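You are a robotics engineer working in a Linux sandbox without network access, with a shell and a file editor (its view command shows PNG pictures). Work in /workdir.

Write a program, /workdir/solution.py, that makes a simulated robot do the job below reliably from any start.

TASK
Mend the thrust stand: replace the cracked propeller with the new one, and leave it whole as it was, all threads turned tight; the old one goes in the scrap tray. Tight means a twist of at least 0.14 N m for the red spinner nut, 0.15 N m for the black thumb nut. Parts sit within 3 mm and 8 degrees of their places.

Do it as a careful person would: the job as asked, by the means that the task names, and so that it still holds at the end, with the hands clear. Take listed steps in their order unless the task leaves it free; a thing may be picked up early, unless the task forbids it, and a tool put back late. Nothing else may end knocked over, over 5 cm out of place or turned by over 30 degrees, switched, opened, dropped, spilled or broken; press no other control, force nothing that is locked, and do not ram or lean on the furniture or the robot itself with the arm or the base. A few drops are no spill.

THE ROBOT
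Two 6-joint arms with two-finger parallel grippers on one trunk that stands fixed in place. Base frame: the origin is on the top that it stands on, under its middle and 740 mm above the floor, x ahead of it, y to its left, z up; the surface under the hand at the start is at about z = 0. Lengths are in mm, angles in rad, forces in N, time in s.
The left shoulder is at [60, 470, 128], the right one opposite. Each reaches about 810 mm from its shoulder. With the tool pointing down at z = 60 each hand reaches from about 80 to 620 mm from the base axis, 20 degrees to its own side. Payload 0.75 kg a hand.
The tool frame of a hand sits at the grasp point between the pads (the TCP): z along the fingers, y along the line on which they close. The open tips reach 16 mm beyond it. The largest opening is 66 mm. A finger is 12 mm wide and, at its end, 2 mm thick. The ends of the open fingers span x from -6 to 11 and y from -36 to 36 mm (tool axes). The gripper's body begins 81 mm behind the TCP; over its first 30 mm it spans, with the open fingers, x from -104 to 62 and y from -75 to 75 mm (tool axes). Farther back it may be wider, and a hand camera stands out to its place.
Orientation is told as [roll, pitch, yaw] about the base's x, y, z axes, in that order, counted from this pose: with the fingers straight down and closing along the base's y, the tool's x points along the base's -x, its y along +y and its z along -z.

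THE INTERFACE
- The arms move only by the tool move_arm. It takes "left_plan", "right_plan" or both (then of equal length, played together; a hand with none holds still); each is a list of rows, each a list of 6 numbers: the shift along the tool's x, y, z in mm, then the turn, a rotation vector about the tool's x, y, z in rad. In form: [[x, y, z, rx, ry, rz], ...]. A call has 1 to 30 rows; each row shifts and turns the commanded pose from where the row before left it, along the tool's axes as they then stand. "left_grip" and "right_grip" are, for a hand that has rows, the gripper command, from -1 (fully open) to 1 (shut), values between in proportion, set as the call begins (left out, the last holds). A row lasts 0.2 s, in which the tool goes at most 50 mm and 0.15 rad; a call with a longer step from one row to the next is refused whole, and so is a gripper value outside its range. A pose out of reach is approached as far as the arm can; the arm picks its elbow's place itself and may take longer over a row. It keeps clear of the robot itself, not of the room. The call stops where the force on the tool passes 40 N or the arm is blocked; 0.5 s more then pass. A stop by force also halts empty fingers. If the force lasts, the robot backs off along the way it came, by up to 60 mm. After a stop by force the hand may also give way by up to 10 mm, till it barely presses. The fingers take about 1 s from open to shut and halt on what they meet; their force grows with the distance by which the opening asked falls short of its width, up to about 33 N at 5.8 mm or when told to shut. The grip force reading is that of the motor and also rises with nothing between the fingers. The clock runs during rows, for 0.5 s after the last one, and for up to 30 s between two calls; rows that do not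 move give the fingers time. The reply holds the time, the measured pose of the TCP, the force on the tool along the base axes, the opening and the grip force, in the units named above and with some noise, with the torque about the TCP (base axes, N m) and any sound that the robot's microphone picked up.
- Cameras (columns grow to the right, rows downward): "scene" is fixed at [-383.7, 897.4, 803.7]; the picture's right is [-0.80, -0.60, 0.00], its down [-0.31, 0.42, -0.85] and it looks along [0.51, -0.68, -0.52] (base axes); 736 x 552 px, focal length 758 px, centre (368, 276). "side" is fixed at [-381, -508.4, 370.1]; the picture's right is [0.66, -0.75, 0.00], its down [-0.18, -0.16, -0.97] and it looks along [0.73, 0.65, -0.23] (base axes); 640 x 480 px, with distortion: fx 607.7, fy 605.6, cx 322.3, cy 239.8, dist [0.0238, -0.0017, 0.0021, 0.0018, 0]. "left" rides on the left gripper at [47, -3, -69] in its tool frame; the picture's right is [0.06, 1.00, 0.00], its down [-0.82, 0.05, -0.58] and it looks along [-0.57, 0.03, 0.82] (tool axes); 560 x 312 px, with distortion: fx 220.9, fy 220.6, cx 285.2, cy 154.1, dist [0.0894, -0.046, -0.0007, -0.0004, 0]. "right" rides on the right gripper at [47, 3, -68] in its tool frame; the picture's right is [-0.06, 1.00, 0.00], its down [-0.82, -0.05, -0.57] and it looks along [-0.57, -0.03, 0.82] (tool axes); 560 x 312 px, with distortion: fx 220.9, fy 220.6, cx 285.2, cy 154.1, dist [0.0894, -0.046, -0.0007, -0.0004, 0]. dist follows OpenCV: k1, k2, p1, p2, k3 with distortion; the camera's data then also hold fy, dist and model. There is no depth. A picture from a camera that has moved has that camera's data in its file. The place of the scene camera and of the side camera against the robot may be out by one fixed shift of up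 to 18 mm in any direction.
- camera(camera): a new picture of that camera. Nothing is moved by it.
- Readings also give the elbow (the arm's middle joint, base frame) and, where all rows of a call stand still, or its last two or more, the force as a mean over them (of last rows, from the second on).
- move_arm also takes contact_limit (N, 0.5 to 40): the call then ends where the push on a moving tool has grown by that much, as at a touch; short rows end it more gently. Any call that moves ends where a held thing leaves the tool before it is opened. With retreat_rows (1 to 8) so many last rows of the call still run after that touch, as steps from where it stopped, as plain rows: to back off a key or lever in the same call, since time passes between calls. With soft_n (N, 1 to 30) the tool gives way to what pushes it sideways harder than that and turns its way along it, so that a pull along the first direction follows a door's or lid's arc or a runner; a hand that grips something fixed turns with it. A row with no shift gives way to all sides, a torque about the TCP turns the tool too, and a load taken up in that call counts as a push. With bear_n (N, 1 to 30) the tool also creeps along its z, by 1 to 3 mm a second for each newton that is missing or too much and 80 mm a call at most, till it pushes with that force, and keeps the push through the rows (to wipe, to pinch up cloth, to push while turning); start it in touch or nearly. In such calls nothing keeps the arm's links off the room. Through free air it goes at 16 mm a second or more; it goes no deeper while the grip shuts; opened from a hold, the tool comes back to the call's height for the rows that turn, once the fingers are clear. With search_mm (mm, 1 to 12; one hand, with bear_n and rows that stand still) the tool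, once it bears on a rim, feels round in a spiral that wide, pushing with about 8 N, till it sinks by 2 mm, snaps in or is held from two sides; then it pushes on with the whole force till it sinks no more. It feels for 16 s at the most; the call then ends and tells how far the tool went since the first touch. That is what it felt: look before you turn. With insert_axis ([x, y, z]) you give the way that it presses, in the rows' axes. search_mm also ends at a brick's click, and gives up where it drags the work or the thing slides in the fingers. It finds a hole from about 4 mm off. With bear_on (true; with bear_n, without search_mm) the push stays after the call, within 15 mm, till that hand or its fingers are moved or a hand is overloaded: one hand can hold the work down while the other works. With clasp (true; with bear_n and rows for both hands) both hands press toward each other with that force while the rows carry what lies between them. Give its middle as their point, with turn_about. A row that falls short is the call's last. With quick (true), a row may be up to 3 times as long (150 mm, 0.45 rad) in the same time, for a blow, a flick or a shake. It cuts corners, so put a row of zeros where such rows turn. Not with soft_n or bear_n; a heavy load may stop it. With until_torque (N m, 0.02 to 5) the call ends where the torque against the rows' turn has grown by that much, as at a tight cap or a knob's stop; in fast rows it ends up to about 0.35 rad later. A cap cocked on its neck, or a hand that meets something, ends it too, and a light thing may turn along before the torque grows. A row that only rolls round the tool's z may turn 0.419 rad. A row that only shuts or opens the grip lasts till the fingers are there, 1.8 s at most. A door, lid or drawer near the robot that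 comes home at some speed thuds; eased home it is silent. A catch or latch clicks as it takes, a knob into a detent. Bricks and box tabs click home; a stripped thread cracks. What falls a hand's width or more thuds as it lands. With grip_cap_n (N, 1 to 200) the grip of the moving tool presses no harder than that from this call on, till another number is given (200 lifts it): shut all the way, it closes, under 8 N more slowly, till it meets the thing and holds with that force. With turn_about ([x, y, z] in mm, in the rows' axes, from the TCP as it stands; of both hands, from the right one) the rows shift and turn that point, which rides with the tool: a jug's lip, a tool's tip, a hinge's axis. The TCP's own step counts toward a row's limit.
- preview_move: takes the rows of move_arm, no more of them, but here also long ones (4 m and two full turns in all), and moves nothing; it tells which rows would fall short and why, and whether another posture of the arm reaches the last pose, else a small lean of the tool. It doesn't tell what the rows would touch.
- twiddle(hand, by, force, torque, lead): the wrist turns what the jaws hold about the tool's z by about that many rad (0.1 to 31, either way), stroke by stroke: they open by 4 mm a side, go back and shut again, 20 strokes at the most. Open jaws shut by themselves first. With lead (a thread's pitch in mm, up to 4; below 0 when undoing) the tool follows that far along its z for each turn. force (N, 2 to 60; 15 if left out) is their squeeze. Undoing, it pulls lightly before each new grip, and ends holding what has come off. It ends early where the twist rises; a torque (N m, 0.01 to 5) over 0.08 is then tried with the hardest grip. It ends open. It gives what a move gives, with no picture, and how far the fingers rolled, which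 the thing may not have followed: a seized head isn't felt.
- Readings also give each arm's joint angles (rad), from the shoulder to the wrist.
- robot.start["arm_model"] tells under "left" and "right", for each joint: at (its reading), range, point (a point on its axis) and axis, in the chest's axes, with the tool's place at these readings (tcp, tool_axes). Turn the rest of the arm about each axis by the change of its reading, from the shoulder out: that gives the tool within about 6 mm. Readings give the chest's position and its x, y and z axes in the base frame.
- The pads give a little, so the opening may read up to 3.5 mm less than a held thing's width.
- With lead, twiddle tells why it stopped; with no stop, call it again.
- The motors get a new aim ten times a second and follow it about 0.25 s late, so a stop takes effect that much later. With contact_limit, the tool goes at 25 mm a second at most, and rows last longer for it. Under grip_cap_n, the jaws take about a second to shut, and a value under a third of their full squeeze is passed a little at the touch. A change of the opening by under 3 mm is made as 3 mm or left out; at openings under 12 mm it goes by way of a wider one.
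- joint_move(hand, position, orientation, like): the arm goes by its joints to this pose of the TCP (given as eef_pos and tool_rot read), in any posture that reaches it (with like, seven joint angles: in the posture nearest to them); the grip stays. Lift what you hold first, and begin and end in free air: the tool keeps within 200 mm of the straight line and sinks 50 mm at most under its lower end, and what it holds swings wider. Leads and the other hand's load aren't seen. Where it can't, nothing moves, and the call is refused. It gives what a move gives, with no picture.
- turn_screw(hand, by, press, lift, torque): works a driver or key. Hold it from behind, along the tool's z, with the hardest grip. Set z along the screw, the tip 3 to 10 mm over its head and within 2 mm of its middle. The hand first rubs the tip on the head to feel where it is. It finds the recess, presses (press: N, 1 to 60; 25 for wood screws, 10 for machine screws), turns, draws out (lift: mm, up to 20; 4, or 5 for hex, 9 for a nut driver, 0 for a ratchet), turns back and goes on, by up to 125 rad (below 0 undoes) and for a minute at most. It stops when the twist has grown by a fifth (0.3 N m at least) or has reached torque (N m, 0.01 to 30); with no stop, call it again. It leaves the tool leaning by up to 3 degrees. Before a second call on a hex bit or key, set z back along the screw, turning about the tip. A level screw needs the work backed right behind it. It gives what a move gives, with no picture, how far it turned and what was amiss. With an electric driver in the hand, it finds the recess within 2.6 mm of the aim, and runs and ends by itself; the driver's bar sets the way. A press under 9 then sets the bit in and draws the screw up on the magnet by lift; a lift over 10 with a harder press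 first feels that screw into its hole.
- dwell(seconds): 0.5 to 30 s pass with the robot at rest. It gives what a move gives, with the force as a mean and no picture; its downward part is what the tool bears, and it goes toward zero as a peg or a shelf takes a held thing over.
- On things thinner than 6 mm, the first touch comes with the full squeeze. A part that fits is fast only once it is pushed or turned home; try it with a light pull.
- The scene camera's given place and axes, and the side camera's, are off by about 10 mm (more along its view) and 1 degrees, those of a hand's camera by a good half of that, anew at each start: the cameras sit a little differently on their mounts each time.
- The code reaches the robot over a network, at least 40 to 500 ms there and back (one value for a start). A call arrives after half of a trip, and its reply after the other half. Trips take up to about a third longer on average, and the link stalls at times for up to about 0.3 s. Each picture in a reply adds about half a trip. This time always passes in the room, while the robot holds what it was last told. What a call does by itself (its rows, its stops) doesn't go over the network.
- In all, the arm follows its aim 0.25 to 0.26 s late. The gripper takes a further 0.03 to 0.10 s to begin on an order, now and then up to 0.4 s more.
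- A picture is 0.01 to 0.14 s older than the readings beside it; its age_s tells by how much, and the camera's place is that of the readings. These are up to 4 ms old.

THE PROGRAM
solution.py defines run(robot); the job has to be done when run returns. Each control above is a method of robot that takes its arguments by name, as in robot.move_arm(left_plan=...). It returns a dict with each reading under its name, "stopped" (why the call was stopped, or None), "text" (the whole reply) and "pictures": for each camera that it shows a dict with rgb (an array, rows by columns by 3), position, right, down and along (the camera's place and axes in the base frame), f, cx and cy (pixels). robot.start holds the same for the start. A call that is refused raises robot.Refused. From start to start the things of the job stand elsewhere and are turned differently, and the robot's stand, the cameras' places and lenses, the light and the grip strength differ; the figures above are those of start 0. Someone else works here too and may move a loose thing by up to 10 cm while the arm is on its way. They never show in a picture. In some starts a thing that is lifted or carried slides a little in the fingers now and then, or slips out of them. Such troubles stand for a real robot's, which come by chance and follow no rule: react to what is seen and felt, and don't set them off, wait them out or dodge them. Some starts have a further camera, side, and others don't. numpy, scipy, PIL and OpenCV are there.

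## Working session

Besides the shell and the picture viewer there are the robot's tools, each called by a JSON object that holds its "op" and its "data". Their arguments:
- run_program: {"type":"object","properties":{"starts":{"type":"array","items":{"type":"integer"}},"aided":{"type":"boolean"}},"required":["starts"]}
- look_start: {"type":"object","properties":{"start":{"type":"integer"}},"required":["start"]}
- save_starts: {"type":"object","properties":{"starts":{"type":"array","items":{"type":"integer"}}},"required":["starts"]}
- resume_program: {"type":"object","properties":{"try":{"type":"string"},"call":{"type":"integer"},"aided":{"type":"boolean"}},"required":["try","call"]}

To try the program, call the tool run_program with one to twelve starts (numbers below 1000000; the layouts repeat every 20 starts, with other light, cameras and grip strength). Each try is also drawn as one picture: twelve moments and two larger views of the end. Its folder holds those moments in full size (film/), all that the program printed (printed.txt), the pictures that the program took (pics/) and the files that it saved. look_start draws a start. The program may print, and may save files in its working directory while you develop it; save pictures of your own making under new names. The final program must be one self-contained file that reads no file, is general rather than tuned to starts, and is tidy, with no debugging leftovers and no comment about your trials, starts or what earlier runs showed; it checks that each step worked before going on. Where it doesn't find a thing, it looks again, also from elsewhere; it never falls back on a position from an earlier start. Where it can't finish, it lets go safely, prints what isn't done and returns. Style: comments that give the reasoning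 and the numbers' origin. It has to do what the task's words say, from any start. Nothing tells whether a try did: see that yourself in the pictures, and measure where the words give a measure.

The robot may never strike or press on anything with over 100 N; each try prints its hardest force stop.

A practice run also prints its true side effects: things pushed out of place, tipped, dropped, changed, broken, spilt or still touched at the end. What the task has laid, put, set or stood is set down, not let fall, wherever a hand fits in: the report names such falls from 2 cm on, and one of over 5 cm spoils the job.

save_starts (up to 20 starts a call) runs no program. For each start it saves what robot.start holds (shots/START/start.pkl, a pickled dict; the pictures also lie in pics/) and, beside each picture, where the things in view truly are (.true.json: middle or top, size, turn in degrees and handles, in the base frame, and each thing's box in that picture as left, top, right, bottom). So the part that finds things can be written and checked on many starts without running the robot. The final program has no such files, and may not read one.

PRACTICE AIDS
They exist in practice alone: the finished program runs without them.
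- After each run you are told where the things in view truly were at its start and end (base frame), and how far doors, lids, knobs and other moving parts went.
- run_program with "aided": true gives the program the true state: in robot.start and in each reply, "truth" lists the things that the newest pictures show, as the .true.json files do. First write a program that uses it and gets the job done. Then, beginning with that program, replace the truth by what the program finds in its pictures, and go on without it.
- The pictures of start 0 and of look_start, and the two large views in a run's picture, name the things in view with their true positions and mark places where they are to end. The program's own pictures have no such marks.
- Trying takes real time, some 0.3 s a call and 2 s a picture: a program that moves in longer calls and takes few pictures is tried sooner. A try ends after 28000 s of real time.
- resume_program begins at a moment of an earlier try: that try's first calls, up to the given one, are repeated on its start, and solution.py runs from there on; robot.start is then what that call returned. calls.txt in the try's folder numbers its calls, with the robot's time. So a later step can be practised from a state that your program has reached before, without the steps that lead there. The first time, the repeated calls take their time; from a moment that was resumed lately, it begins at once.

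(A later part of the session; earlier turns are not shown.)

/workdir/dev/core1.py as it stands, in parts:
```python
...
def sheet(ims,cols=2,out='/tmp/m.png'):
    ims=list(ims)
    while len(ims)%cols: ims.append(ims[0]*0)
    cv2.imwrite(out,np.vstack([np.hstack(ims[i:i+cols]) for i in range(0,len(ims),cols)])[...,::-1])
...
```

```bash
cd /workdir/dev && cat e4.py; echo ------; cat e5.py; echo -------; cat e6.py
```

```text
def yaw_of(T): return np.arctan2(-T[1,0],-T[0,0])
def stroke(a,p,sg,by=9,w=36,lead=1):
    t0=time.time();lo,hi=a.room();back=hi if sg<0 else lo
    a.send([a.cmd]*2+a.rolls(a.cmd,back),w)
    a.settle(down(p,yaw_of(a.T)),tol=1.2,n=2)
    C=a.slack();by=sg*min(by,5.85)
    a.send([C]*3+a.rolls(C,by,-by*lead/6.283),0);a.st('stroke %.0f'%(time.time()-t0));return by
def undo(a,p,name,w):
    tot=0
    for k in range(14):
        tot-=stroke(a,p+[0,0,min(tot/6.283,8)],-1,w=w);tr(a.look('undo'),name)
        if tot>(35 if name=='thumb' else 20):
            z=a.read[2,3];C=a.cmd;a.send(a.line(C,nudge(C,[0,0,18,0,0,0]),5));a.st('pull')
            if a.read[2,3]-z>6: break
            a.send(a.line(a.cmd,C,6))
    a.go(down(p+[0,0,35],yaw_of(a.T)),step=6);a.st('up');tr(a.look('held'),name)
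    a.send(a.rolls(a.cmd,2.9));
def run(robot):
    S=pose([315,0,0]);L,R=setup(robot)
    at=lambda x,y,z,yaw=0:down(apply(S,[x,y,z]),yaw)
    try:
      for a,sg,spot in((R,-1,(400,-200)),(L,1,(190,100))):
        a.go(at(-40,sg*90,170));gfix(a,S)
        a.go(at(0,sg*112,125));gfix(a,S,2);a.settle(at(0,sg*112,118))
        a.go(at(0,sg*112,96),step=8);a.settle(at(0,sg*112,96));v=gfix(a,S,1);a.st()
        a.send([a.slack()]*4,0);a.st('gripped')
        if a is R:
          for d in [-.04]*3+[-.1]*5+[.1]*9+[.1]*3:
            a.send(a.rolls(a.cmd,d));print(d,round(np.degrees(yaw_of(a.T)),1),a.moment,[t['yaw'] for t in a.r['truth'] if 'thumb' in t['name']])
        undo(a,apply(S,[0,sg*112,96]),'thumb',36)
        a.go(at(-30,sg*130,130));gfix(a,S,1)
        a.go(down([*spot,130]));a.go(down([*spot,40]));a.settle(down([*spot,32]),n=2);tr(a.look('held'),'thumb');a.go(down([*spot,20]),step=4);a.st();tr(a.look('held'),'thumb');a.send([a.slack()]*3,40);lift(a,60);tr(a.look('parked'),'thumb');lift(a,160,25)
        a.go(at(-10,sg*112,130),grip=66);a.go(at(-10,sg*112,110));gfix(a,S,1);lift(a,150,20)
        a.go(down([200,sg*280,160]))
      a=R
      a.go(at(0,0,160),grip=44);gfix(a,S,2);a.settle(at(0,0,145),n=2);a.go(at(0,0,120),step=8);a.settle(at(0,0,120),n=2);gfix(a,S,1)
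      a.send([a.slack()]*4,0);a.st();tr(a.look('heldguard'),'guard');lift(a,140,4);tr(a.look('heldguard'),'guard');lift(a,195,10);tr(a.look('heldguard'),'guard')
      a.go(down([110,-210,195]),step=20);a.go(down([110,-210,110]));a.go(down([110,-210,84]),step=5);a.st();a.send([a.slack()]*3,44);lift(a,150,15);tr(a.look('parkedguard'),'guard')
      a.go(at(-60,-30,160),grip=66);a.look('bare')
      a.go(at(0,0,160));a.look('bare');a.go(at(0,0,125),grip=40);a.settle(at(0,0,120),n=2);a.look('bare')
      a.go(at(0,0,89),step=8);a.settle(at(0,0,89),n=3);a.look('bare')
      undo(a,apply(S,[0,0,89]),'spinner',38)
      a.go(at(0,0,130));a.look('bare');a.go(at(-30,0,130));a.look('bare')
      spot=(400,-270)
      a.go(down([*spot,130]));a.go(down([*spot,40]));a.settle(down([*spot,32]),n=2);tr(a.look('held'),'spinner');a.go(down([*spot,19]),step=4);a.st();a.send([a.slack()]*3,40);lift(a,60);tr(a.look('parked'),'spinner');lift(a,150,25)
      a.go(at(-50,0,150),grip=66);a.look('bare');a.go(at(-50,0,100));a.look('bare');a.go(at(0,0,120),grip=36);a.settle(at(0,0,110),n=2);a.look('bare')
    finally: dump(L,R)
------
def run(robot):
    S=pose([315,0,0]);L,R=restore(robot) if False else (None,None)
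    r=robot.dwell(seconds=.5);robot.start.update(r);L,R=restore(robot)
    at=lambda x,y,z,yaw=0:down(apply(S,[x,y,z]),yaw)
    try:
      a=R;sfix(a,S)
      descend(a,at(0,0,77.5),(24,18,12),0);sfix(a,S);descend(a,at(0,0,77.5),(6,0),0);sfix(a,S)
      a.send([a.slack()]*4,0);a.st('washer');tr(a.look('heldwasher'),'washer')
      descend(a,at(0,0,77.5),(6,12,18,24),name='washer');sfix(a,S,'heldwasher');a.go(at(0,0,125));sfix(a,S,'heldwasher')
      W=down([350,-170,17.5]);W=down([380,-330,17.5]);a.go(up(W,110));a.go(up(W,25));descend(a,W,(16,8),0,'washer');a.look('heldwasher');descend(a,W,(2,-2),None,'washer')
      a.send([a.slack()]*3,40);lift(a,45);tr(a.look('parkedwasher'),'washer');lift(a,90,20);a.look('parkedwasher');lift(a,130,20);a.look('parkedwasher')
      # old propeller with the left hand
      a=L;lean=turn([-.42,0,0]);G=pose(apply(S,[0,0,53]),lean@down([0,0,0],-np.pi/2)[:3,:3])@pose([-2,0,-15])
      print(show(G))
      a.go(nudge(G,[0,40,90,0,0,0]),grip=66);sfix(a,S);a.go(up(G,50));sfix(a,S);a.grip(36)
      descend(a,G,(36,28,20),0);sfix(a,S);descend(a,G,(12,6,0),0);sfix(a,S)
      a.send([a.slack()]*4,0);a.st('old');tr(a.look('heldold'),'cracked')
      descend(a,G,(6,12,18,24,30,36),name='cracked');a.look('heldold');a.go(up(G,70));v=a.look('heldold')
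      p,yaw=truth(v,'scrap tray');print('tray',p,yaw)
      P=pose(p+[0,0,4-50],turn([0,0,yaw+np.pi*1.5]))@inv(S)@G;print(show(P))
      a.go(up(P,116));a.look('heldold');a.go(up(P,35));a.look('heldold');descend(a,P,(20,10),0,'cracked');descend(a,P,(3,-2),None,'cracked')
      a.send([a.slack()]*3,36);a.go(up(P,50),step=10);tr(a.look('tray'),'cracked');a.go(up(P,120),grip=66);a.look('tray');a.go(down([200,280,160]));a.look('tray')
      # new propeller
      a=R;G=down([315,-275,34.5],np.pi/2+np.radians(4))
      a.go(down([290,-275,110]),grip=66);a.look('new');a.go(down([315,-275,70]));a.look('new');a.go(up(G,70));a.look('new');a.go(up(G,40),grip=36);descend(a,G,(30,20),0);a.look('new')
    finally: dump(L,R)
-------
def pick(a,shapes,P,G,name,w=36):
    a.go(up(P@G,60),grip=w);a.go(up(P@G,30));P=seen_at(a,shapes,P,name);descend(a,P@G,(20,14),0);P=seen_at(a,shapes,P,name);descend(a,P@G,(6,0),0);P=seen_at(a,shapes,P,name)
    H=inv(a.T)@P;a.send([a.slack()]*4,0);a.st(name);descend(a,P@G,(8,20));H=held(a,shapes,H,name);tr(a.look(),name);return H
def insert(a,shapes,H,seat,top,S,name,wires=False,off=(0,0)):
    seat=nudge(seat,[*off,0,0,0,0])
    a.go(up(seat,top+30)@inv(H));H=held(a,shapes,H,name,S,wires);descend(a,seat@inv(H),(top+18,top+10),0);H=held(a,shapes,H,name,S,wires)
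    descend(a,seat@inv(H),(top+5,top+1,top-3,top/2-2,1,-3),top,name);return held(a,shapes,H,name,S,wires)
def tighten(a,p,name,w):
    lo,hi=a.room();a.send(a.rolls(a.cmd,hi,-.5));a.st('first');tr(a.look('tight'),name);a.send([a.slack()])
    for k in range(10):
        stroke(a,p+[0,0,max(0,5.5-k)],1,w=w,until_torque=.12);tr(a.look('tight'),name)
        if a.r['stopped'] or abs(a.moment[2])>.15: break
    print(a.r['text']);a.cmd=a.slack()
    for k in range(5):
        if a.room()[1]<.1 or abs(a.moment[2])>.27: break
        a.send(a.rolls(a.cmd,.1));print(round(np.degrees(yaw_of(a.T)),1),a.moment,[t['yaw'] for t in a.r['truth'] if name in t['name'] or 'new' in t['name']])
    a.send([a.slack()]*3,w);lift(a,140,10);a.send(a.rolls(a.cmd,sum(a.room())/2))
def run(robot):
    S=pose([315,0,0])
    r=robot.dwell(seconds=.5);robot.start.update(r);L,R=restore(robot)
    try:
      a=R
      H=pick(a,PROP,pose([315,-275,18],turn([0,0,.07])),down([0,0,17.5],np.pi/2),'new');lift(a,130,20)
      insert(a,PROP,H,up(S,50),27,S,'new');a.send([a.slack()]*3,36);lift(a,130,10);tr(a.look('after'),'new')
      a.go(down([381,-329,130]));H=pick(a,WASH,pose([381,-329,0]),down([0,0,18]),'washer');lift(a,125,20)
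      insert(a,WASH,H,up(S,60),17,S,'washer');a.send([a.slack()]*3,36);lift(a,130,10);tr(a.look('after'),'washer','new')
      a.go(down([399,-267,130]));H=pick(a,SPIN,pose([399,-267,0]),down([0,0,19]),'spinner',40);lift(a,125,20)
      insert(a,SPIN,H,up(S,76),6,S,'spinner');tighten(a,apply(S,[0,0,89]),'spinner',38);tr(a.look('after'),'washer','new','spinner')
    finally: dump(L,R);pickle.dump(KIN,open('kin.pkl','wb'))
```

View /workdir/start0/pics/000_scene.png

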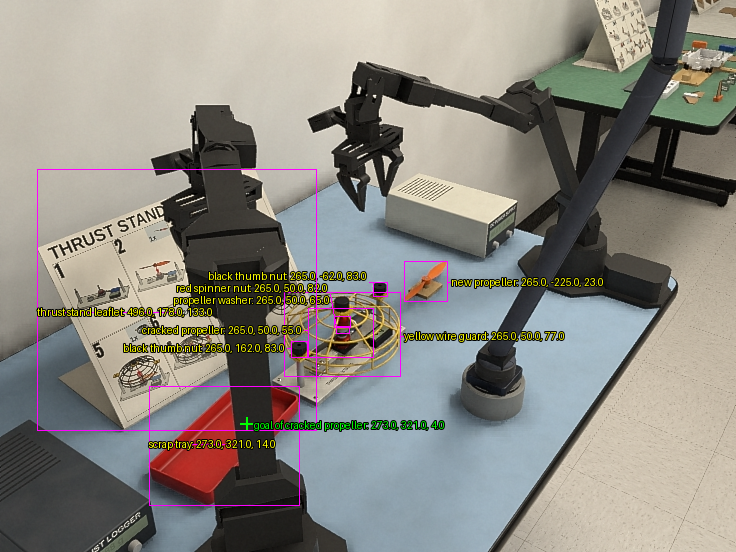

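```bash
cd /workdir && ls runs shots shots/0 shots/0/pics; cat shots/0/pics/*scene*.true.json | head -c 5000; cat dev/mont.py; cat dev/top.py; cat dev/lib.py
```

```text
runs:
002_start0
003_start0
004_start19
004_start24
004_start4
005_start19
005_start24
005_start4
006_start4
007_start4
008_start24
008_start6
009_start24
010_start24
011_start24
012_start14
012_start18
013_start14
013_start18

shots:
0
1
10
11
12
13
14
15
16
17
18
19
2
3
4
5
6
7
8
9

shots/0:
pics
start.pkl

shots/0/pics:
000_left.json
000_left.png
000_left.true.json
000_right.json
000_right.png
000_right.true.json
000_scene.json
000_scene.png
000_scene.true.json
000_side.json
000_side.png
000_side.true.json
{"time_s": 0.0, "things": [{"name": "new propeller", "centre": [265.0, -225.0, 23.0], "size": [178.0, 18.0, 10.0], "yaw": -86.0, "tilt": 0, "foot_top_z": [18.0, 28.0], "box": [404, 261, 447, 301]}, {"name": "propeller washer", "centre": [265.0, 50.0, 65.0], "size": [22.0, 22.0, 9.0], "yaw": -90.0, "tilt": 0, "foot_top_z": [60.0, 69.0], "box": [336, 326, 349, 333]}, {"name": "yellow wire guard", "centre": [265.0, 50.0, 77.0], "size": [250.0, 199.0, 84.0], "yaw": -90.0, "tilt": 0, "foot_top_z": [35.0, 119.0], "box": [284, 292, 400, 376]}, {"name": "red spinner nut", "centre": [265.0, 50.0, 82.0], "size": [26.0, 26.0, 25.0], "yaw": -90.0, "tilt": 0, "foot_top_z": [70.0, 95.0], "box": [334, 316, 350, 327]}, {"name": "black thumb nut", "centre": [265.0, 162.0, 83.0], "size": [24.0, 24.0, 18.0], "yaw": -90.0, "tilt": 0, "foot_top_z": [74.0, 92.0], "box": [291, 341, 307, 357]}, {"name": "black thumb nut", "centre": [265.0, -62.0, 83.0], "size": [24.0, 24.0, 18.0], "yaw": -90.0, "tilt": 0, "foot_top_z": [74.0, 92.0], "box": [373, 282, 387, 296]}, {"name": "cracked propeller", "centre": [265.0, 50.0, 55.0],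 "size": [178.0, 18.0, 10.0], "yaw": -90.0, "tilt": 0, "foot_top_z": [50.0, 60.0], "box": [308, 308, 373, 357]}, {"name": "scrap", "top": [273.0, 321.0, 4.0], "size": [224.0, 104.0], "yaw": -82.0}, {"name": "thrust stand leaflet", "centre": [496.0, 178.0, 133.0], "size": [420.0, 193.0, 265.0], "yaw": -95.0, "tilt": 0, "foot_top_z": [0.0, 265.0], "box": [37, 169, 316, 430]}, {"name": "scrap tray", "centre": [273.0, 321.0, 14.0], "size": [230.0, 110.0, 28.0], "yaw": -82.0, "tilt": 0, "foot_top_z": [0.0, 28.0], "box": [149, 386, 299, 505]}]}import sys
from PIL import Image, ImageDraw
def mont(files,out,cols=3,scale=1):
    ims=[Image.open(f).convert('RGB') for f in files]
    w,h=ims[0].size; w=int(w*scale);h=int(h*scale)
    im=Image.new('RGB',(w*cols,h*((len(ims)+cols-1)//cols)))
    for j,i in enumerate(ims):
        i=i.resize((w,h),Image.LANCZOS); ImageDraw.Draw(i).text((3,3),files[j].split('/')[-1],fill=(0,255,0))
        im.paste(i,((j%cols)*w,(j//cols)*h))
    im.save(out)
if __name__=='__main__':
    mont(sys.argv[3:],'/tmp/m.png',int(sys.argv[1]),float(sys.argv[2]))
from core1 import *
ims=[]
for s in (3,0,2,10):
    st=pickle.load(open(f'../shots/{s}/start.pkl','rb'));v=View(st['pictures']['scene'])
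    X,Y=np.mgrid[700:-300:-1.5,750:-750:-1.5];P=np.stack([X,Y,0*X],-1);im=sample(v.rgb,v.project(P)).copy()
    for x in range(-300,700,100):
        for y in range(-700,750,100): cv2.circle(im,(int((750-y)/1.5),int((700-x)/1.5)),2,(0,255,0) if x and y else (255,0,255),-1)
    ims.append(im)
sheet(ims)
import numpy as np, cv2, pickle
from scipy.spatial.transform import Rotation as Ro
from scipy.spatial import cKDTree
from scipy.optimize import least_squares
np.set_printoptions(precision=2,suppress=True,linewidth=170)
R0=np.diag([-1.,1,-1])
def rot(rpy): return Ro.from_euler('xyz',rpy).as_matrix()@R0
def T_(R=np.eye(3),p=(0,0,0)):
    T=np.eye(4);T[:3,:3]=R;T[:3,3]=p;return T
def exp6(v): return T_(cv2.Rodrigues(np.array(v[3:],float))[0],v[:3])
def log6(T): return np.r_[T[:3,3],Ro.from_matrix(T[:3,:3]).as_rotvec()]
inv=np.linalg.inv
def camT(p):
    R=np.c_[p['right'],p['down'],p['along']];u,_,v=np.linalg.svd(R);return T_(u@v,p['position'])
def toolT(r,h): return T_(rot(r[h+'_tool_rot']),r[h+'_eef_pos'])
def proj(p,T,X):
    Xc=(X-T[:3,3])@T[:3,:3]; z=np.maximum(Xc[:,2],1e-3)
    x=Xc[:,0]/z;y=Xc[:,1]/z
    k1,k2,p1,p2,k3=p.get('dist',np.zeros(5))
    r2=np.minimum(x*x+y*y,2.4);k=1+k1*r2+k2*r2*r2
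    xd=x*k+2*p1*x*y+p2*(r2+2*x*x);yd=y*k+p1*(r2+2*y*y)+2*p2*x*y
    return np.c_[xd*p['f']+p['cx'],yd*p.get('fy',p['f'])+p['cy']]
def yellow(rgb):
    h=cv2.cvtColor(rgb,cv2.COLOR_RGB2HSV)
    return (h[...,0]>=19)&(h[...,0]<=34)&(h[...,1]>130)&(h[...,2]>50)
def samp(img,uv):
    sh=uv.shape[:-1];u=uv.reshape(-1,2).astype(np.float32);n=len(u);k=-(-n//4096)
    u=np.vstack([u,np.zeros((k*4096-n,2),np.float32)]).reshape(k,4096,2)
    o=cv2.remap(img,u,None,cv2.INTER_LINEAR,borderMode=cv2.BORDER_REPLICATE)
    return o.reshape(k*4096,-1)[:n].reshape(sh+img.shape[2:])
def edges(img,uv,n,reach,t=None):
    s=np.arange(-reach-1.5,reach+1.51,.5)
    q=uv[:,None]+n[:,None]*s[:,None];tt=np.c_[-n[:,1],n[:,0]][:,None]
    pr=(samp(img,q)+samp(img,q+tt)+samp(img,q-tt))/3
    g=pr[:,4:]-pr[:,:-4];k=g[:,1:-1].argmax(1)+1;i=np.arange(len(uv))
    a,b,c=g[i,k-1],g[i,k],g[i,k+1]
    off=s[k+2]+.25*(a-c)/np.minimum(a-2*b+c,-1e-6)
    ok=(b>=a)&(b>=c)&(uv[:,0]>2)&(uv[:,0]<img.shape[1]-3)&(uv[:,1]>2)&(uv[:,1]<img.shape[0]-3)
    return np.where(ok,off,0),np.where(ok,b,0)
```

```bash
cd /workdir && cat runs/011_start24/printed.txt | cut -c1-200 | head -120
```

```text
seen new [ 313.77 -276.54   18.16] [ 0.02 -0.01  4.24] 126 286
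  d 20 [-0.1  1.1  0.4] [-0.   0.3  0.3] [0.1 0.5 1.7][]
  d 14 [-0.3 -1.   0.3] [-0.2 -0.  -0.2] [ 1.4 -0.1  0.8][]
seen new [ 313.71 -277.07   18.52] [-0.01  0.05  4.3 ] 116 286
  d 6 [0.2 0.1 0.5] [ 0.2  0.  -0. ] [-0.1  1.   1.2][]
  d 0 [-0.4 -0.   0.7] [ 0.2  0.1 -0. ] [0.2 0.  0.8][]
seen new [ 313.81 -277.17   18.86] [-0.04  0.07  4.29] 104 286
new right t 487.6 [ 314.07 -276.79   36.51   -0.21   -0.18   94.15] w 16.8 32.9 F [0.5 0.2 0.1] [-0.06  0.03  0.  ]
  d 8 [0.4 0.2 0.2] [ 0.1 -0.1  0.2] [-0.5  0.3 -2.3][]
  d 20 [0.8 0.3 0.2] [ 0.  -0.1 -0.2] [-0.6  1.3 -1.3][]
held new [ 0.16 -0.13 17.86] [-0.16 -0.17 -0.3 ] 102 249 world [ 314.27 -276.65   38.46]
     truth new propeller [315.0, -275.0, 43.0] -86.0 0 [38.0, 48.0]
lift right t 492.1 [ 315.92 -275.94  129.4    -0.24    0.2    93.83] w 16.8 32.3 F [-0.5  0.5 -1.3] [ 0.   -0.03 -0.02]
sfix right [ 1.1  -1.81 -0.08] [ 0.23  0.38 -0.27] 89 511
held new [ 0.23 -0.12 17.81] [-0.06 -0.15 -0.13] 75 249 world [319.28   0.4  104.31]
  d 45 [ 2.5 -0.1 -1.9] [-0.6 -0.  -0.2] [2.1 2.5 0.5][]
  d 37 [-0.1 -0.7 -7.6] [-0.8  0.1  0.2] [ 3.5  5.9 -0.5][]
sfix right [ 1.09 -0.34  0.21] [ 0.03  0.53 -0.13] 80 491
held new [ 0.42 -0.13 17.49] [-0.06 -0.05  0.08] 75 249 world [315.41  -0.77  79.63]
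  d 32 [ 0.4  0.1 -3.6] [-0.4  0.3 -0. ] [ 2.6  5.8 -0.1][([314.0, 2.0, 82.0], -90.0, 1)]
  d 28 [0.8 0.1 0.3] [-0.  -0.3 -0. ] [2.  4.8 1.7][([314.0, 2.0, 82.0], -90.0, 1)]
  d 24 [0.9 0.1 4.3] [ 0.3 -0.4 -0.1] [1.1 0.3 8. ][([314.0, 2.0, 82.0], -90.0, 2)]
  d 11.5 [ 1.2  1.1 16.9] [ 1.3 -1.  -0.1] [-0.8 -1.5 17.5][([315.0, 4.0, 82.0], -90.0, 2)]
  d 1 [ 1.6  3.5 24.8] [ 2.4 -1.4 -0. ] [-0.7 -2.1 19.4][([315.0, 6.0, 81.0], -91.0, 16)]
  d -3 [ 2.   6.  26.5] [ 3.2 -1.9 -0.2] [-0.2  1.1 17.9][([315.0, 8.0, 79.0], -91.0, 27)]
sfix right [-1.41  0.26  0.17] [-0.19 -0.51  0.36] 76 512
held new [-0.39  0.53 17.17] [0.06 0.15 1.93] 22 248 world [315.2    9.11  73.69]
lift right t 510.9 [312.43   4.27 130.03  -1.37  -2.26  89.36] w 35.9 0.0 F [ 0.1 -0.6 -0.9] [ 0.01 -0.02 -0.02]
     truth new propeller [246.0, 76.0, 8.0] -111.0 159 [-4.0, 21.0]
seen washer [ 380.2  -330.39    0.3 ] [ 0.   -0.03 -0.21] 89 95
  d 20 [-2.7  3.8 -0.6] [ 1.5  0.3 -0.1] [0.6 0.2 1.4][]
  d 14 [1.  1.2 0.1] [ 0.5 -0.2  0.1] [-1.2 -0.4  0.9][]
seen washer [ 380.06 -330.48    0.25] [ 0.01  0.   -0.07] 84 95
  d 6 [-1.6 -0.7 -0. ] [0.1 0.1 0. ] [-0.2 -0.3  0.9][]
  d 0 [-1.4 -0.8 -0.1] [-0.3  0.3 -0.2] [-1.7 -1.1  0.6][]
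seen washer [ 380.08 -330.53    0.54] [-0.   -0.03  0.13] 52 95
washer right t 524.7 [ 379.8  -330.86   18.1    -0.17   -0.02   -0.13] w 20.7 33.1 F [2.  0.  0.1] [ 0.   -0.01  0.03]
  d 8 [0.6 0.3 0.4] [ 0.1 -0.2  0.2] [-0.1  0.8 -2. ][]
  d 20 [ 0.2  0.4 -0.2] [-0.  -0.2  0.2] [-0.3 -0.6 -1.6][]
held washer [-1.05  0.13 18.04] [-0.08  0.1   0.26] 56 71 world [ 381.73 -329.86   20.13]
     truth propeller washer [382.0, -328.0, 25.0] -89.0 0 [20.0, 29.0]
lift right t 529.6 [ 381.17 -329.6   124.52   -0.09   -0.2     0.57] w 20.7 32.6 F [-0.3  0.4 -1.2] [-0.05 -0.07  0.  ]
sfix right [ 0.3   0.04 -0.15] [-0.06  0.12  0.03] 328 527
held washer [-0.96  0.09 18.32] [0.05 0.08 0.07] 31 71 world [315.93  -0.33 104.3 ]
  d 35 [ 1.2 -1.8 -6.3] [-1.  -0.3 -0.2] [2.1 3.8 0.2][]
  d 27 [-0.5 -0.3 -1. ] [-0.2  0.1  0.2] [2.2 5.2 0. ][]
sfix right [0.26 0.12 0.01] [-0.02  0.12 -0.03] 302 506
held washer [-1.17  0.17 18.51] [0.06 0.11 0.13] 32 71 world [314.84  -0.23  85.76]
  d 22 [-0.4  0.   0.5] [0.1 0.  0.1] [2.8 4.9 0.4][([315.0, 0.0, 87.0], -89.0, 1)]
  d 18 [-0.1  0.5  0.4] [ 0.2 -0.1  0.1] [0.9 2.1 0.5][([315.0, 0.0, 83.0], -89.0, 1)]
  d 14 [-0.2  0.3  0.8] [ 0.2 -0.1  0.2] [0.6 1.1 0.5][([315.0, 0.0, 79.0], -89.0, 1)]
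  d 6.5 [-0.4 -0.   1.1] [ 0.3 -0.2  0.2] [1.9 3.6 0.7][([315.0, -1.0, 72.0], -89.0, 1)]
  d 1 [-0.5 -0.2  4.3] [ 0.5 -0.2  0.2] [1.3 0.3 0.7][([315.0, -1.0, 70.0], -89.0, 1)]
  d -3 [-0.   0.4  5.3] [ 0.6 -0.3  0.2] [0.  0.5 1.3][([315.0, 0.0, 67.0], -89.0, 1)]
sfix right [-0.4   0.06  0.05] [-0.01 -0.04 -0.  ] 251 458
held washer [-1.08  0.1  18.48] [ 0.07 -0.02  0.02] 30 71 world [314.75   0.53  62.11]
lift right t 546.6 [313.43   1.18 131.21   0.11  -0.24   0.45] w 35.9 0.2 F [ 0.2  0.9 -1.1] [ 0.02 -0.02 -0.03]
     truth new propeller [246.0, 76.0, 8.0] -111.0 159 [-4.0, 21.0]
     truth propeller washer [315.0, -1.0, 55.0] -87.0 0 [50.0, 59.0]
seen spinner [ 399.03 -269.     -0.73] [ 0.02 -0.04  0.23] 87 108
  d 20 [-2.6  2.3  2.3] [1.1 0.3 0. ] [-0.2 -0.2  0.5][]
  d 14 [0.1 1.4 2.6] [ 0.6  0.  -0.2] [-0.5 -0.4  0.3][]
seen spinner [ 399.09 -269.03   -1.22] [ 0.04 -0.02  0.95] 82 108
  d 6 [-0.4  1.1  0.7] [ 0.  -0.4 -0.2] [ 0.2 -0.7  1.5][]
  d 0 [-0.2  1.1  0.6] [0.4 0.  0.3] [-0.6  0.8  1.3][]
seen spinner [ 399.22 -269.21   -1.24] [0.02 0.01 2.28] 79 113
spinner right t 559.9 [ 399.55 -268.05   18.75    0.36   -0.08    1.44] w 24.7 32.7 F [-1.   0.1  0.7] [-0.02  0.05 -0.02]
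  d 8 [ 0.4  0.8 -0.3] [-0.1  0.4  0.2] [-0.6 -0.3 -1.7][]
  d 20 [ 1.3  0.9 -1. ] [-0.3  0.7  0. ] [ 0.   0.1 -1.9][]
held spinner [-0.57 -0.15 18.96] [-0.07  0.06 -0.27] 64 73 world [ 401.06 -268.23   17.35]
     truth red spinner nut [401.0, -267.0, 31.0] -138.0 1 [18.0, 44.0]
lift right t 564.8 [ 403.02 -266.86  123.45   -0.53    0.82    2.09] w 24.7 33.4 F [ 0.5  0.6 -2.3] [ 0.02 -0.02 -0.01]
sfix right [ 0.4  -0.19 -0.35] [0.03 0.12 0.01] 327 543
held spinner [-0.9  -0.13 18.96] [ 0.01 -0.02 -0.32] 57 63 world [319.61   0.18 109.11]
  d 24 [ 1.7 -0.4 -9.2] [-1.1  0.3 -0.2] [2.9 4.9 0.4][]
  d 16 [ 0.3 -0.2  2.8] [ 0.1  0.  -0.1] [ 2.3  6.  -0.8][]
sfix right [ 0.28  0.14 -0.1 ] [ 0.01  0.18 -0.  ] 304 518
held spinner [-0.92 -0.16 18.98] [ 0.03 -0.01 -0.17] 53 63 world [316.    -0.25  94.63]
  d 11 [ 0.2 -0.9 -0.7] [-0.1  0.1 -0. ] [2.4 3.1 0.9][([315.0, -1.0, 98.0], -160.0, 1)]
  d 7 [0.5 0.1 2.9] [ 0.2 -0.2 -0. ] [1.6 1.1 0.8][([316.0, 0.0, 98.0], -160.0, 1)]
  d 3 [0.7 0.3 2.5] [ 0.4 -0.3 -0. ] [1.  2.4 0.5][([316.0, 0.0, 94.0], -160.0, 2)]
  d 1.0 [0.4 0.  2.6] [ 0.4 -0.3 -0. ] [0.3 0.8 0. ][([316.0, 0.0, 92.0], -160.0, 2)]
  d 1 [0.9 1.3 5.6] [ 0.5 -0.3 -0. ] [-1.8 -4.3 -1.5][([316.0, 1.0, 95.0], -160.0, 2)]
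  d -3 [1.6 1.  4.6] [ 0.5 -0.6 -0. ] [0.8 1.6 5.6][([317.0, 1.0, 90.0], -160.0, 2)]
sfix right [ 0.33 -0.12 -0.18] [ 0.03  0.16 -0.06] 278 503
held spinner [-0.81 -0.12 18.91] [-0.02  0.01 -0.21] 50 63 world [317.12   1.07  77.32]
first right t 579.6 [ 315.61    0.18   94.77    0.19    0.7  -107.84] w 23.0 33.1 F [-0.2 -0.6  4.2] [-0.15 -0.01  0.04]
     truth red spinner nut [315.0, 0.0, 88.0] 94.0 0 [75.0, 100.0]
   s [ 1.1 -0.3  1. ]   s [1.3 1.4 7.1]   settle end [ 0.42 -0.71  1.81] [ 0.23 -0.11 -0.12]
   !! ['stopped in row 6 (right hand): the torque grew by the amount asked; the commanded pose is now the measured one'] stopped in row 6 (right hand): the torque grew by the amount asked; the command
stroke right t 588.7 [ 314.43   -1.39   94.95   -0.08   -0.19 -175.73] w 24.8 33.2 F [-0.4 -2.   1.4] [ 0.08 -0.01 -0.05]
     truth red spinner nut [315.0, 0.0, 88.0] 50.0 0 [75.0, 100.0]
t: 588.7
left_eef_pos: [202.0, 283.4, 161.9]
left_tool_rot: [0.025, -0.014, 0.002]
left_contact_force: [-0.3, 0.5, 0.4]
left_moment: [-0.01, 0.01, 0.03]
left_gripper_width: 65.6
left_gripper_force: 0.1
left_joint angles: [0.942, -0.379, 0.0, 2.175, -0.026, 1.358, 0.949]
left_elbow: [27.1, 514.9, 429.2]
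right_eef_pos: [313.6, -0.4, 92.5]
right_tool_rot: [0.009, 0.012, -3.04]
right_contact_force: [-0.4, -2.0, 1.4]
right_moment: [0.08, -0.01, -0.05]
right_gripper_width: 24.8
right_gripper_force: 33.2
right_joint angles: [1.082, 0.682, 0.0, 0.991, -0.016, 1.468, -2.161]
right_elbow: [170.9, -262.0, 323.0]
right joints allow a turn about the tool's z of: [5.236, -0.873]
chest position: [-0.1, -0.0, 128.0]
chest axes: [[1.0, 0.0, 0.0], [0.0, 1.0, 0.0], [0.0, 0.0, 1.0]]
stopped in row 6 (right hand): the torque grew by the amount asked; the commanded pose is now the measured one
179.7 [0.   0.05 0.03] [-111.0, 45.0]
173.9 [-0.14  0.13  0.07] [-111.0, 39.0]
168.2 [-0.14  0.1   0.06] [-111.0, 33.0]
162.5 [-0.19  0.14  0.09] [-111.0, 28.0]
156.6 [-0.28  0.08  0.02] [-111.0, 22.0]
lift right t 595.9 [314.87   0.22 139.53  -0.23  -0.18 157.61] w 37.7 0.0 F [-0.7 -0.4 -1.2] [ 0.03 -0.01 -0.03]
     truth new propeller [246.0, 76.0, 8.0] -111.0 159 [-4.0, 21.0]
```

```bash
cd /workdir/dev && export OMP_NUM_THREADS=1 OPENBLAS_NUM_THREADS=1 && cat > c1.py <<'E'
from core1 import *
import json,glob
for s in range(20):
    st=pickle.load(open(f'../shots/{s}/start.pkl','rb'));o=[]
    for k,p in st['pictures'].items():
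        c=p['rgb'].reshape(-1,3).astype(float);b=(c[:,2]>1.1*c[:,0])&(c[:,2]>70)
        o.append(f"{k[:2]} {np.median(c[b],0).astype(int)} {b.mean():.2f}")
    T={}
    for f in glob.glob(f'../shots/{s}/pics/*.true.json'):
        for t in json.load(open(f))['things']:
            if 'centre' in t:T[t['name']]=[int(x) for x in t['centre'][:2]]+[int(t['yaw'])]
    print(s,' | '.join(o),T['yellow wire guard'][:2],T['scrap tray'],T['thrust stand leaflet'])
E
python c1.py; cat kin5.py; ls ../runs/009_start24/pics | head -20; ls ../runs/012_start14 ../runs/008_start6; python - <<'E'
import pickle
for r in ('009_start24','010_start24','011_start24','008_start6','004_start19','004_start4','005_start19','007_start4'):
    try:
        L=pickle.load(open(f'/workdir/runs/{r}/log.pkl','rb'))
        L=L[0] if isinstance(L,tuple) else L
        print(r,[(i,l['tag']) for i,l in enumerate(L)])
    except Exception as e: print(r,e)
E
```

```text
0 sc [148 166 177] 0.22 | ri [138 152 162] 0.28 | le [131 146 156] 0.19 | si [144 160 170] 0.30 [265, 50] [273, 321, -82] [496, 178, -95]
1 sc [146 166 188] 0.29 | ri [138 155 175] 0.26 | le [152 175 201] 0.35 | si [182 202 224] 0.21 [315, -100] [229, 219, -83] [558, -150, -94]
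2 sc [127 152 175] 0.31 | ri [137 154 172] 0.38 | le [148 176 198] 0.37 | si [131 155 179] 0.31 [265, -50] [173, 258, -70] [576, -44, -103]
3 sc [128 152 175] 0.42 | ri [111 136 156] 0.35 | le [115 139 158] 0.30 | si [126 154 177] 0.32 [265, 50] [171, 278, 39] [587, 156, -96]
4 sc [125 148 174] 0.35 | ri [127 149 171] 0.32 | le [122 142 163] 0.24 | si [127 147 168] 0.30 [315, 0] [297, 233, -164] [578, 90, -100]
5 sc [128 138 143] 0.19 | ri [127 152 168] 0.28 | le [ 93 109 114] 0.23 | si [135 161 180] 0.26 [265, -50] [318, 227, -67] [586, -52, -88]
6 sc [119 144 168] 0.37 | ri [123 146 172] 0.37 | le [106 127 147] 0.24 | si [137 165 195] 0.31 [265, -100] [346, 206, -123] [601, -33, -95]
7 sc [139 165 190] 0.54 | ri [117 143 172] 0.33 | le [115 141 169] 0.38 | si [127 156 187] 0.46 [265, -100] [350, 184, -90] [598, -234, -91]
8 sc [108 129 145] 0.32 | ri [143 168 184] 0.36 | le [106 133 154] 0.31 | si [113 135 157] 0.25 [265, -50] [238, 256, -54] [526, 70, -95]
9 sc [142 162 187] 0.27 | ri [113 129 146] 0.26 | le [145 164 182] 0.28 | si [146 167 191] 0.25 [265, -50] [322, 232, -94] [531, -115, -99]
10 sc [126 150 171] 0.37 | ri [114 134 154] 0.29 | le [143 171 197] 0.37 | si [117 127 138] 0.23 [265, -50] [175, 241, -93] [532, -143, -102]
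11 sc [126 145 163] 0.39 | ri [129 149 166] 0.29 | le [121 144 165] 0.34 | si [113 137 155] 0.18 [265, -50] [168, 239, -65] [540, -35, -102]
12 sc [149 175 195] 0.67 | ri [122 148 170] 0.44 | le [147 175 207] 0.53 | si [124 147 173] 0.28 [265, -50] [266, 251, -78] [562, 7, -104]
13 sc [157 178 199] 0.38 | ri [151 172 191] 0.29 | le [133 163 186] 0.27 | si [152 177 201] 0.32 [265, -50] [283, 267, -92] [491, 37, -94]
14 sc [119 143 162] 0.40 | ri [119 141 156] 0.31 | le [124 150 171] 0.33 | si [119 139 151] 0.17 [315, -100] [213, 219, -101] [602, -96, -107]
15 sc [134 159 183] 0.37 | ri [123 144 166] 0.36 | le [157 184 211] 0.28 | si [138 161 187] 0.47 [265, -100] [223, 196, -86] [595, -121, -84]
16 sc [146 163 181] 0.29 | ri [162 182 204] 0.31 | le [140 160 179] 0.29 | si [144 166 188] 0.27 [265, -50] [192, 234, -100] [542, 61, -98]
17 sc [149 166 184] 0.37 | ri [141 159 177] 0.24 | le [127 148 168] 0.35 | si [145 168 191] 0.22 [315, -50] [439, 240, -112] [574, -154, -96]
18 sc [166 192 223] 0.37 | ri [135 157 185] 0.29 | le [159 188 219] 0.30 | si [158 189 222] 0.34 [315, -100] [192, 217, -76] [624, -94, -102]
19 sc [139 173 212] 0.61 | ri [134 160 191] 0.41 | le [131 154 183] 0.31 | si [144 168 200] 0.29 [315, 0] [339, 234, 10] [643, 20, -87]
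from core1 import *
st=pickle.load(open('../runs/011_start24/log.pkl','rb'))[1];K=pickle.load(open('../runs/011_start24/kin.pkl','rb'))
a=Arm.__new__(Arm);a.model=st['right']['model']
np.set_printoptions(precision=1,suppress=True,linewidth=200,formatter={'float':lambda x:'%6.1f'%x})
A=[];B=[]
for i,(h,cmd,read,q0,q,F,M,w) in enumerate(K[:72]):
    J=a.fk(q)[1];lag=np.linalg.solve(J,gap(read,cmd))*1e3;dq=(q-q0)[[0,1,3,4,5,6]]*1e3;tau=J.T@np.r_[F*1e-3,M]
    A.append(lag);B.append(tau)
    print('%2d'%i,read[:3,3].round().astype(int),'dq',dq.clip(-999,999).round().astype(int),'lag',lag,'tau',tau[:4]*10)
A=np.array(A);B=np.array(B)
for j in range(6):
    c=np.polyfit(B[:,j],A[:,j],1);print(j,c,np.std(A[:,j]-np.polyval(c,B[:,j])))
000_left.json
000_left.png
000_right.json
000_right.png
000_scene.json
000_scene.png
000_side.json
000_side.png
004_left.json
004_left.png
007_left.json
007_left.png
009_left.json
009_left.png
015_right.json
015_right.png
017_right.json
017_right.png
019_right.json
019_right.png
../runs/008_start6:
calls.txt
film
film.png
log.pkl
pics
printed.txt
solution.py

../runs/012_start14:
calls.txt
film
film.png
hy.pkl
pics
printed.txt
solution.py
009_start24 [(0, 'guard'), (1, 'guard'), (2, 'guard'), (3, 'undo'), (4, 'undo'), (5, 'undo'), (6, 'undo'), (7, 'undo'), (8, 'undo'), (9, 'undo'), (10, 'held'), (11, 'guard'), (12, 'held'), (13, 'held'), (14, 'parked'), (15, 'guard'), (16, 'guard'), (17, 'guard'), (18, 'guard'), (19, 'undo'), (20, 'undo'), (21, 'undo'), (22, 'undo'), (23, 'undo'), (24, 'undo'), (25, 'undo'), (26, 'held'), (27, 'guard'), (28, 'held'), (29, 'held'), (30, 'parked'), (31, 'guard'), (32, 'guard'), (33, 'guard'), (34, 'heldguard'), (35, 'heldguard'), (36, 'heldguard'), (37, 'parkedguard'), (38, 'bare'), (39, 'bare'), (40, 'bare'), (41, 'bare'),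 (42, 'undo'), (43, 'undo'), (44, 'undo'), (45, 'undo'), (46, 'undo'), (47, 'undo'), (48, 'undo'), (49, 'held'), (50, 'bare'), (51, 'bare'), (52, 'held'), (53, 'parked'), (54, 'bare'), (55, 'bare'), (56, 'bare')]
010_start24 [(0, 'bare'), (1, 'bare'), (2, 'bare'), (3, 'heldwasher'), (4, 'heldwasher'), (5, 'heldwasher'), (6, 'heldwasher'), (7, 'parkedwasher'), (8, 'parkedwasher'), (9, 'parkedwasher'), (10, 'bare'), (11, 'bare'), (12, 'bare'), (13, 'bare'), (14, 'heldold'), (15, 'heldold'), (16, 'heldold'), (17, 'heldold'), (18, 'heldold'), (19, 'tray'), (20, 'tray'), (21, 'tray'), (22, 'new'), (23, 'new'), (24, 'new'), (25, 'new')]
011_start24 [(0, 'new'), (1, 'new'), (2, 'new'), (3, 'new'), (4, ''), (5, 'new'), (6, 'new'), (7, 'new'), (8, 'after'), (9, 'washer'), (10, 'washer'), (11, 'washer'), (12, 'washer'), (13, ''), (14, 'washer'), (15, 'washer'), (16, 'washer'), (17, 'after'), (18, 'spinner'), (19, 'spinner'), (20, 'spinner'), (21, 'spinner'), (22, ''), (23, 'spinner'), (24, 'spinner'), (25, 'spinner'), (26, 'tight'), (27, 'tight'), (28, 'after')]
008_start6 tuple indices must be integers or slices, not str
004_start19 string indices must be integers, not 'str'
004_start4 string indices must be integers, not 'str'
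005_start19 string indices must be integers, not 'str'
007_start4 [(0, 'guard'), (1, ''), (2, ''), (3, ''), (4, 'guard'), (5, 'guard'), (6, ''), (7, ''), (8, ''), (9, 'guard'), (10, 'guard'), (11, ''), (12, ''), (13, ''), (14, 'guard'), (15, 'guard'), (16, ''), (17, ''), (18, ''), (19, 'guard'), (20, 'guard'), (21, 'guard'), (22, ''), (23, ''), (24, ''), (25, ''), (26, ''), (27, ''), (28, ''), (29, ''), (30, ''), (31, ''), (32, '')]
```

```bash
cd /workdir/dev && export OMP_NUM_THREADS=1 OPENBLAS_NUM_THREADS=1 && cat > c2.py <<'E'
from core1 import *
L={r:pickle.load(open(f'../runs/0{r:02d}_start24/log.pkl','rb'))[0] for r in (9,10,11)}
sheet([L[r][i]['p']['rgb'] for r,i in[(9,0),(9,2),(9,11),(9,14),(9,35),(9,37),(9,39),(9,50),(10,9),(10,12),(10,20),(10,22)]],3)
E
python c2.py
```

```text
(no output)
```

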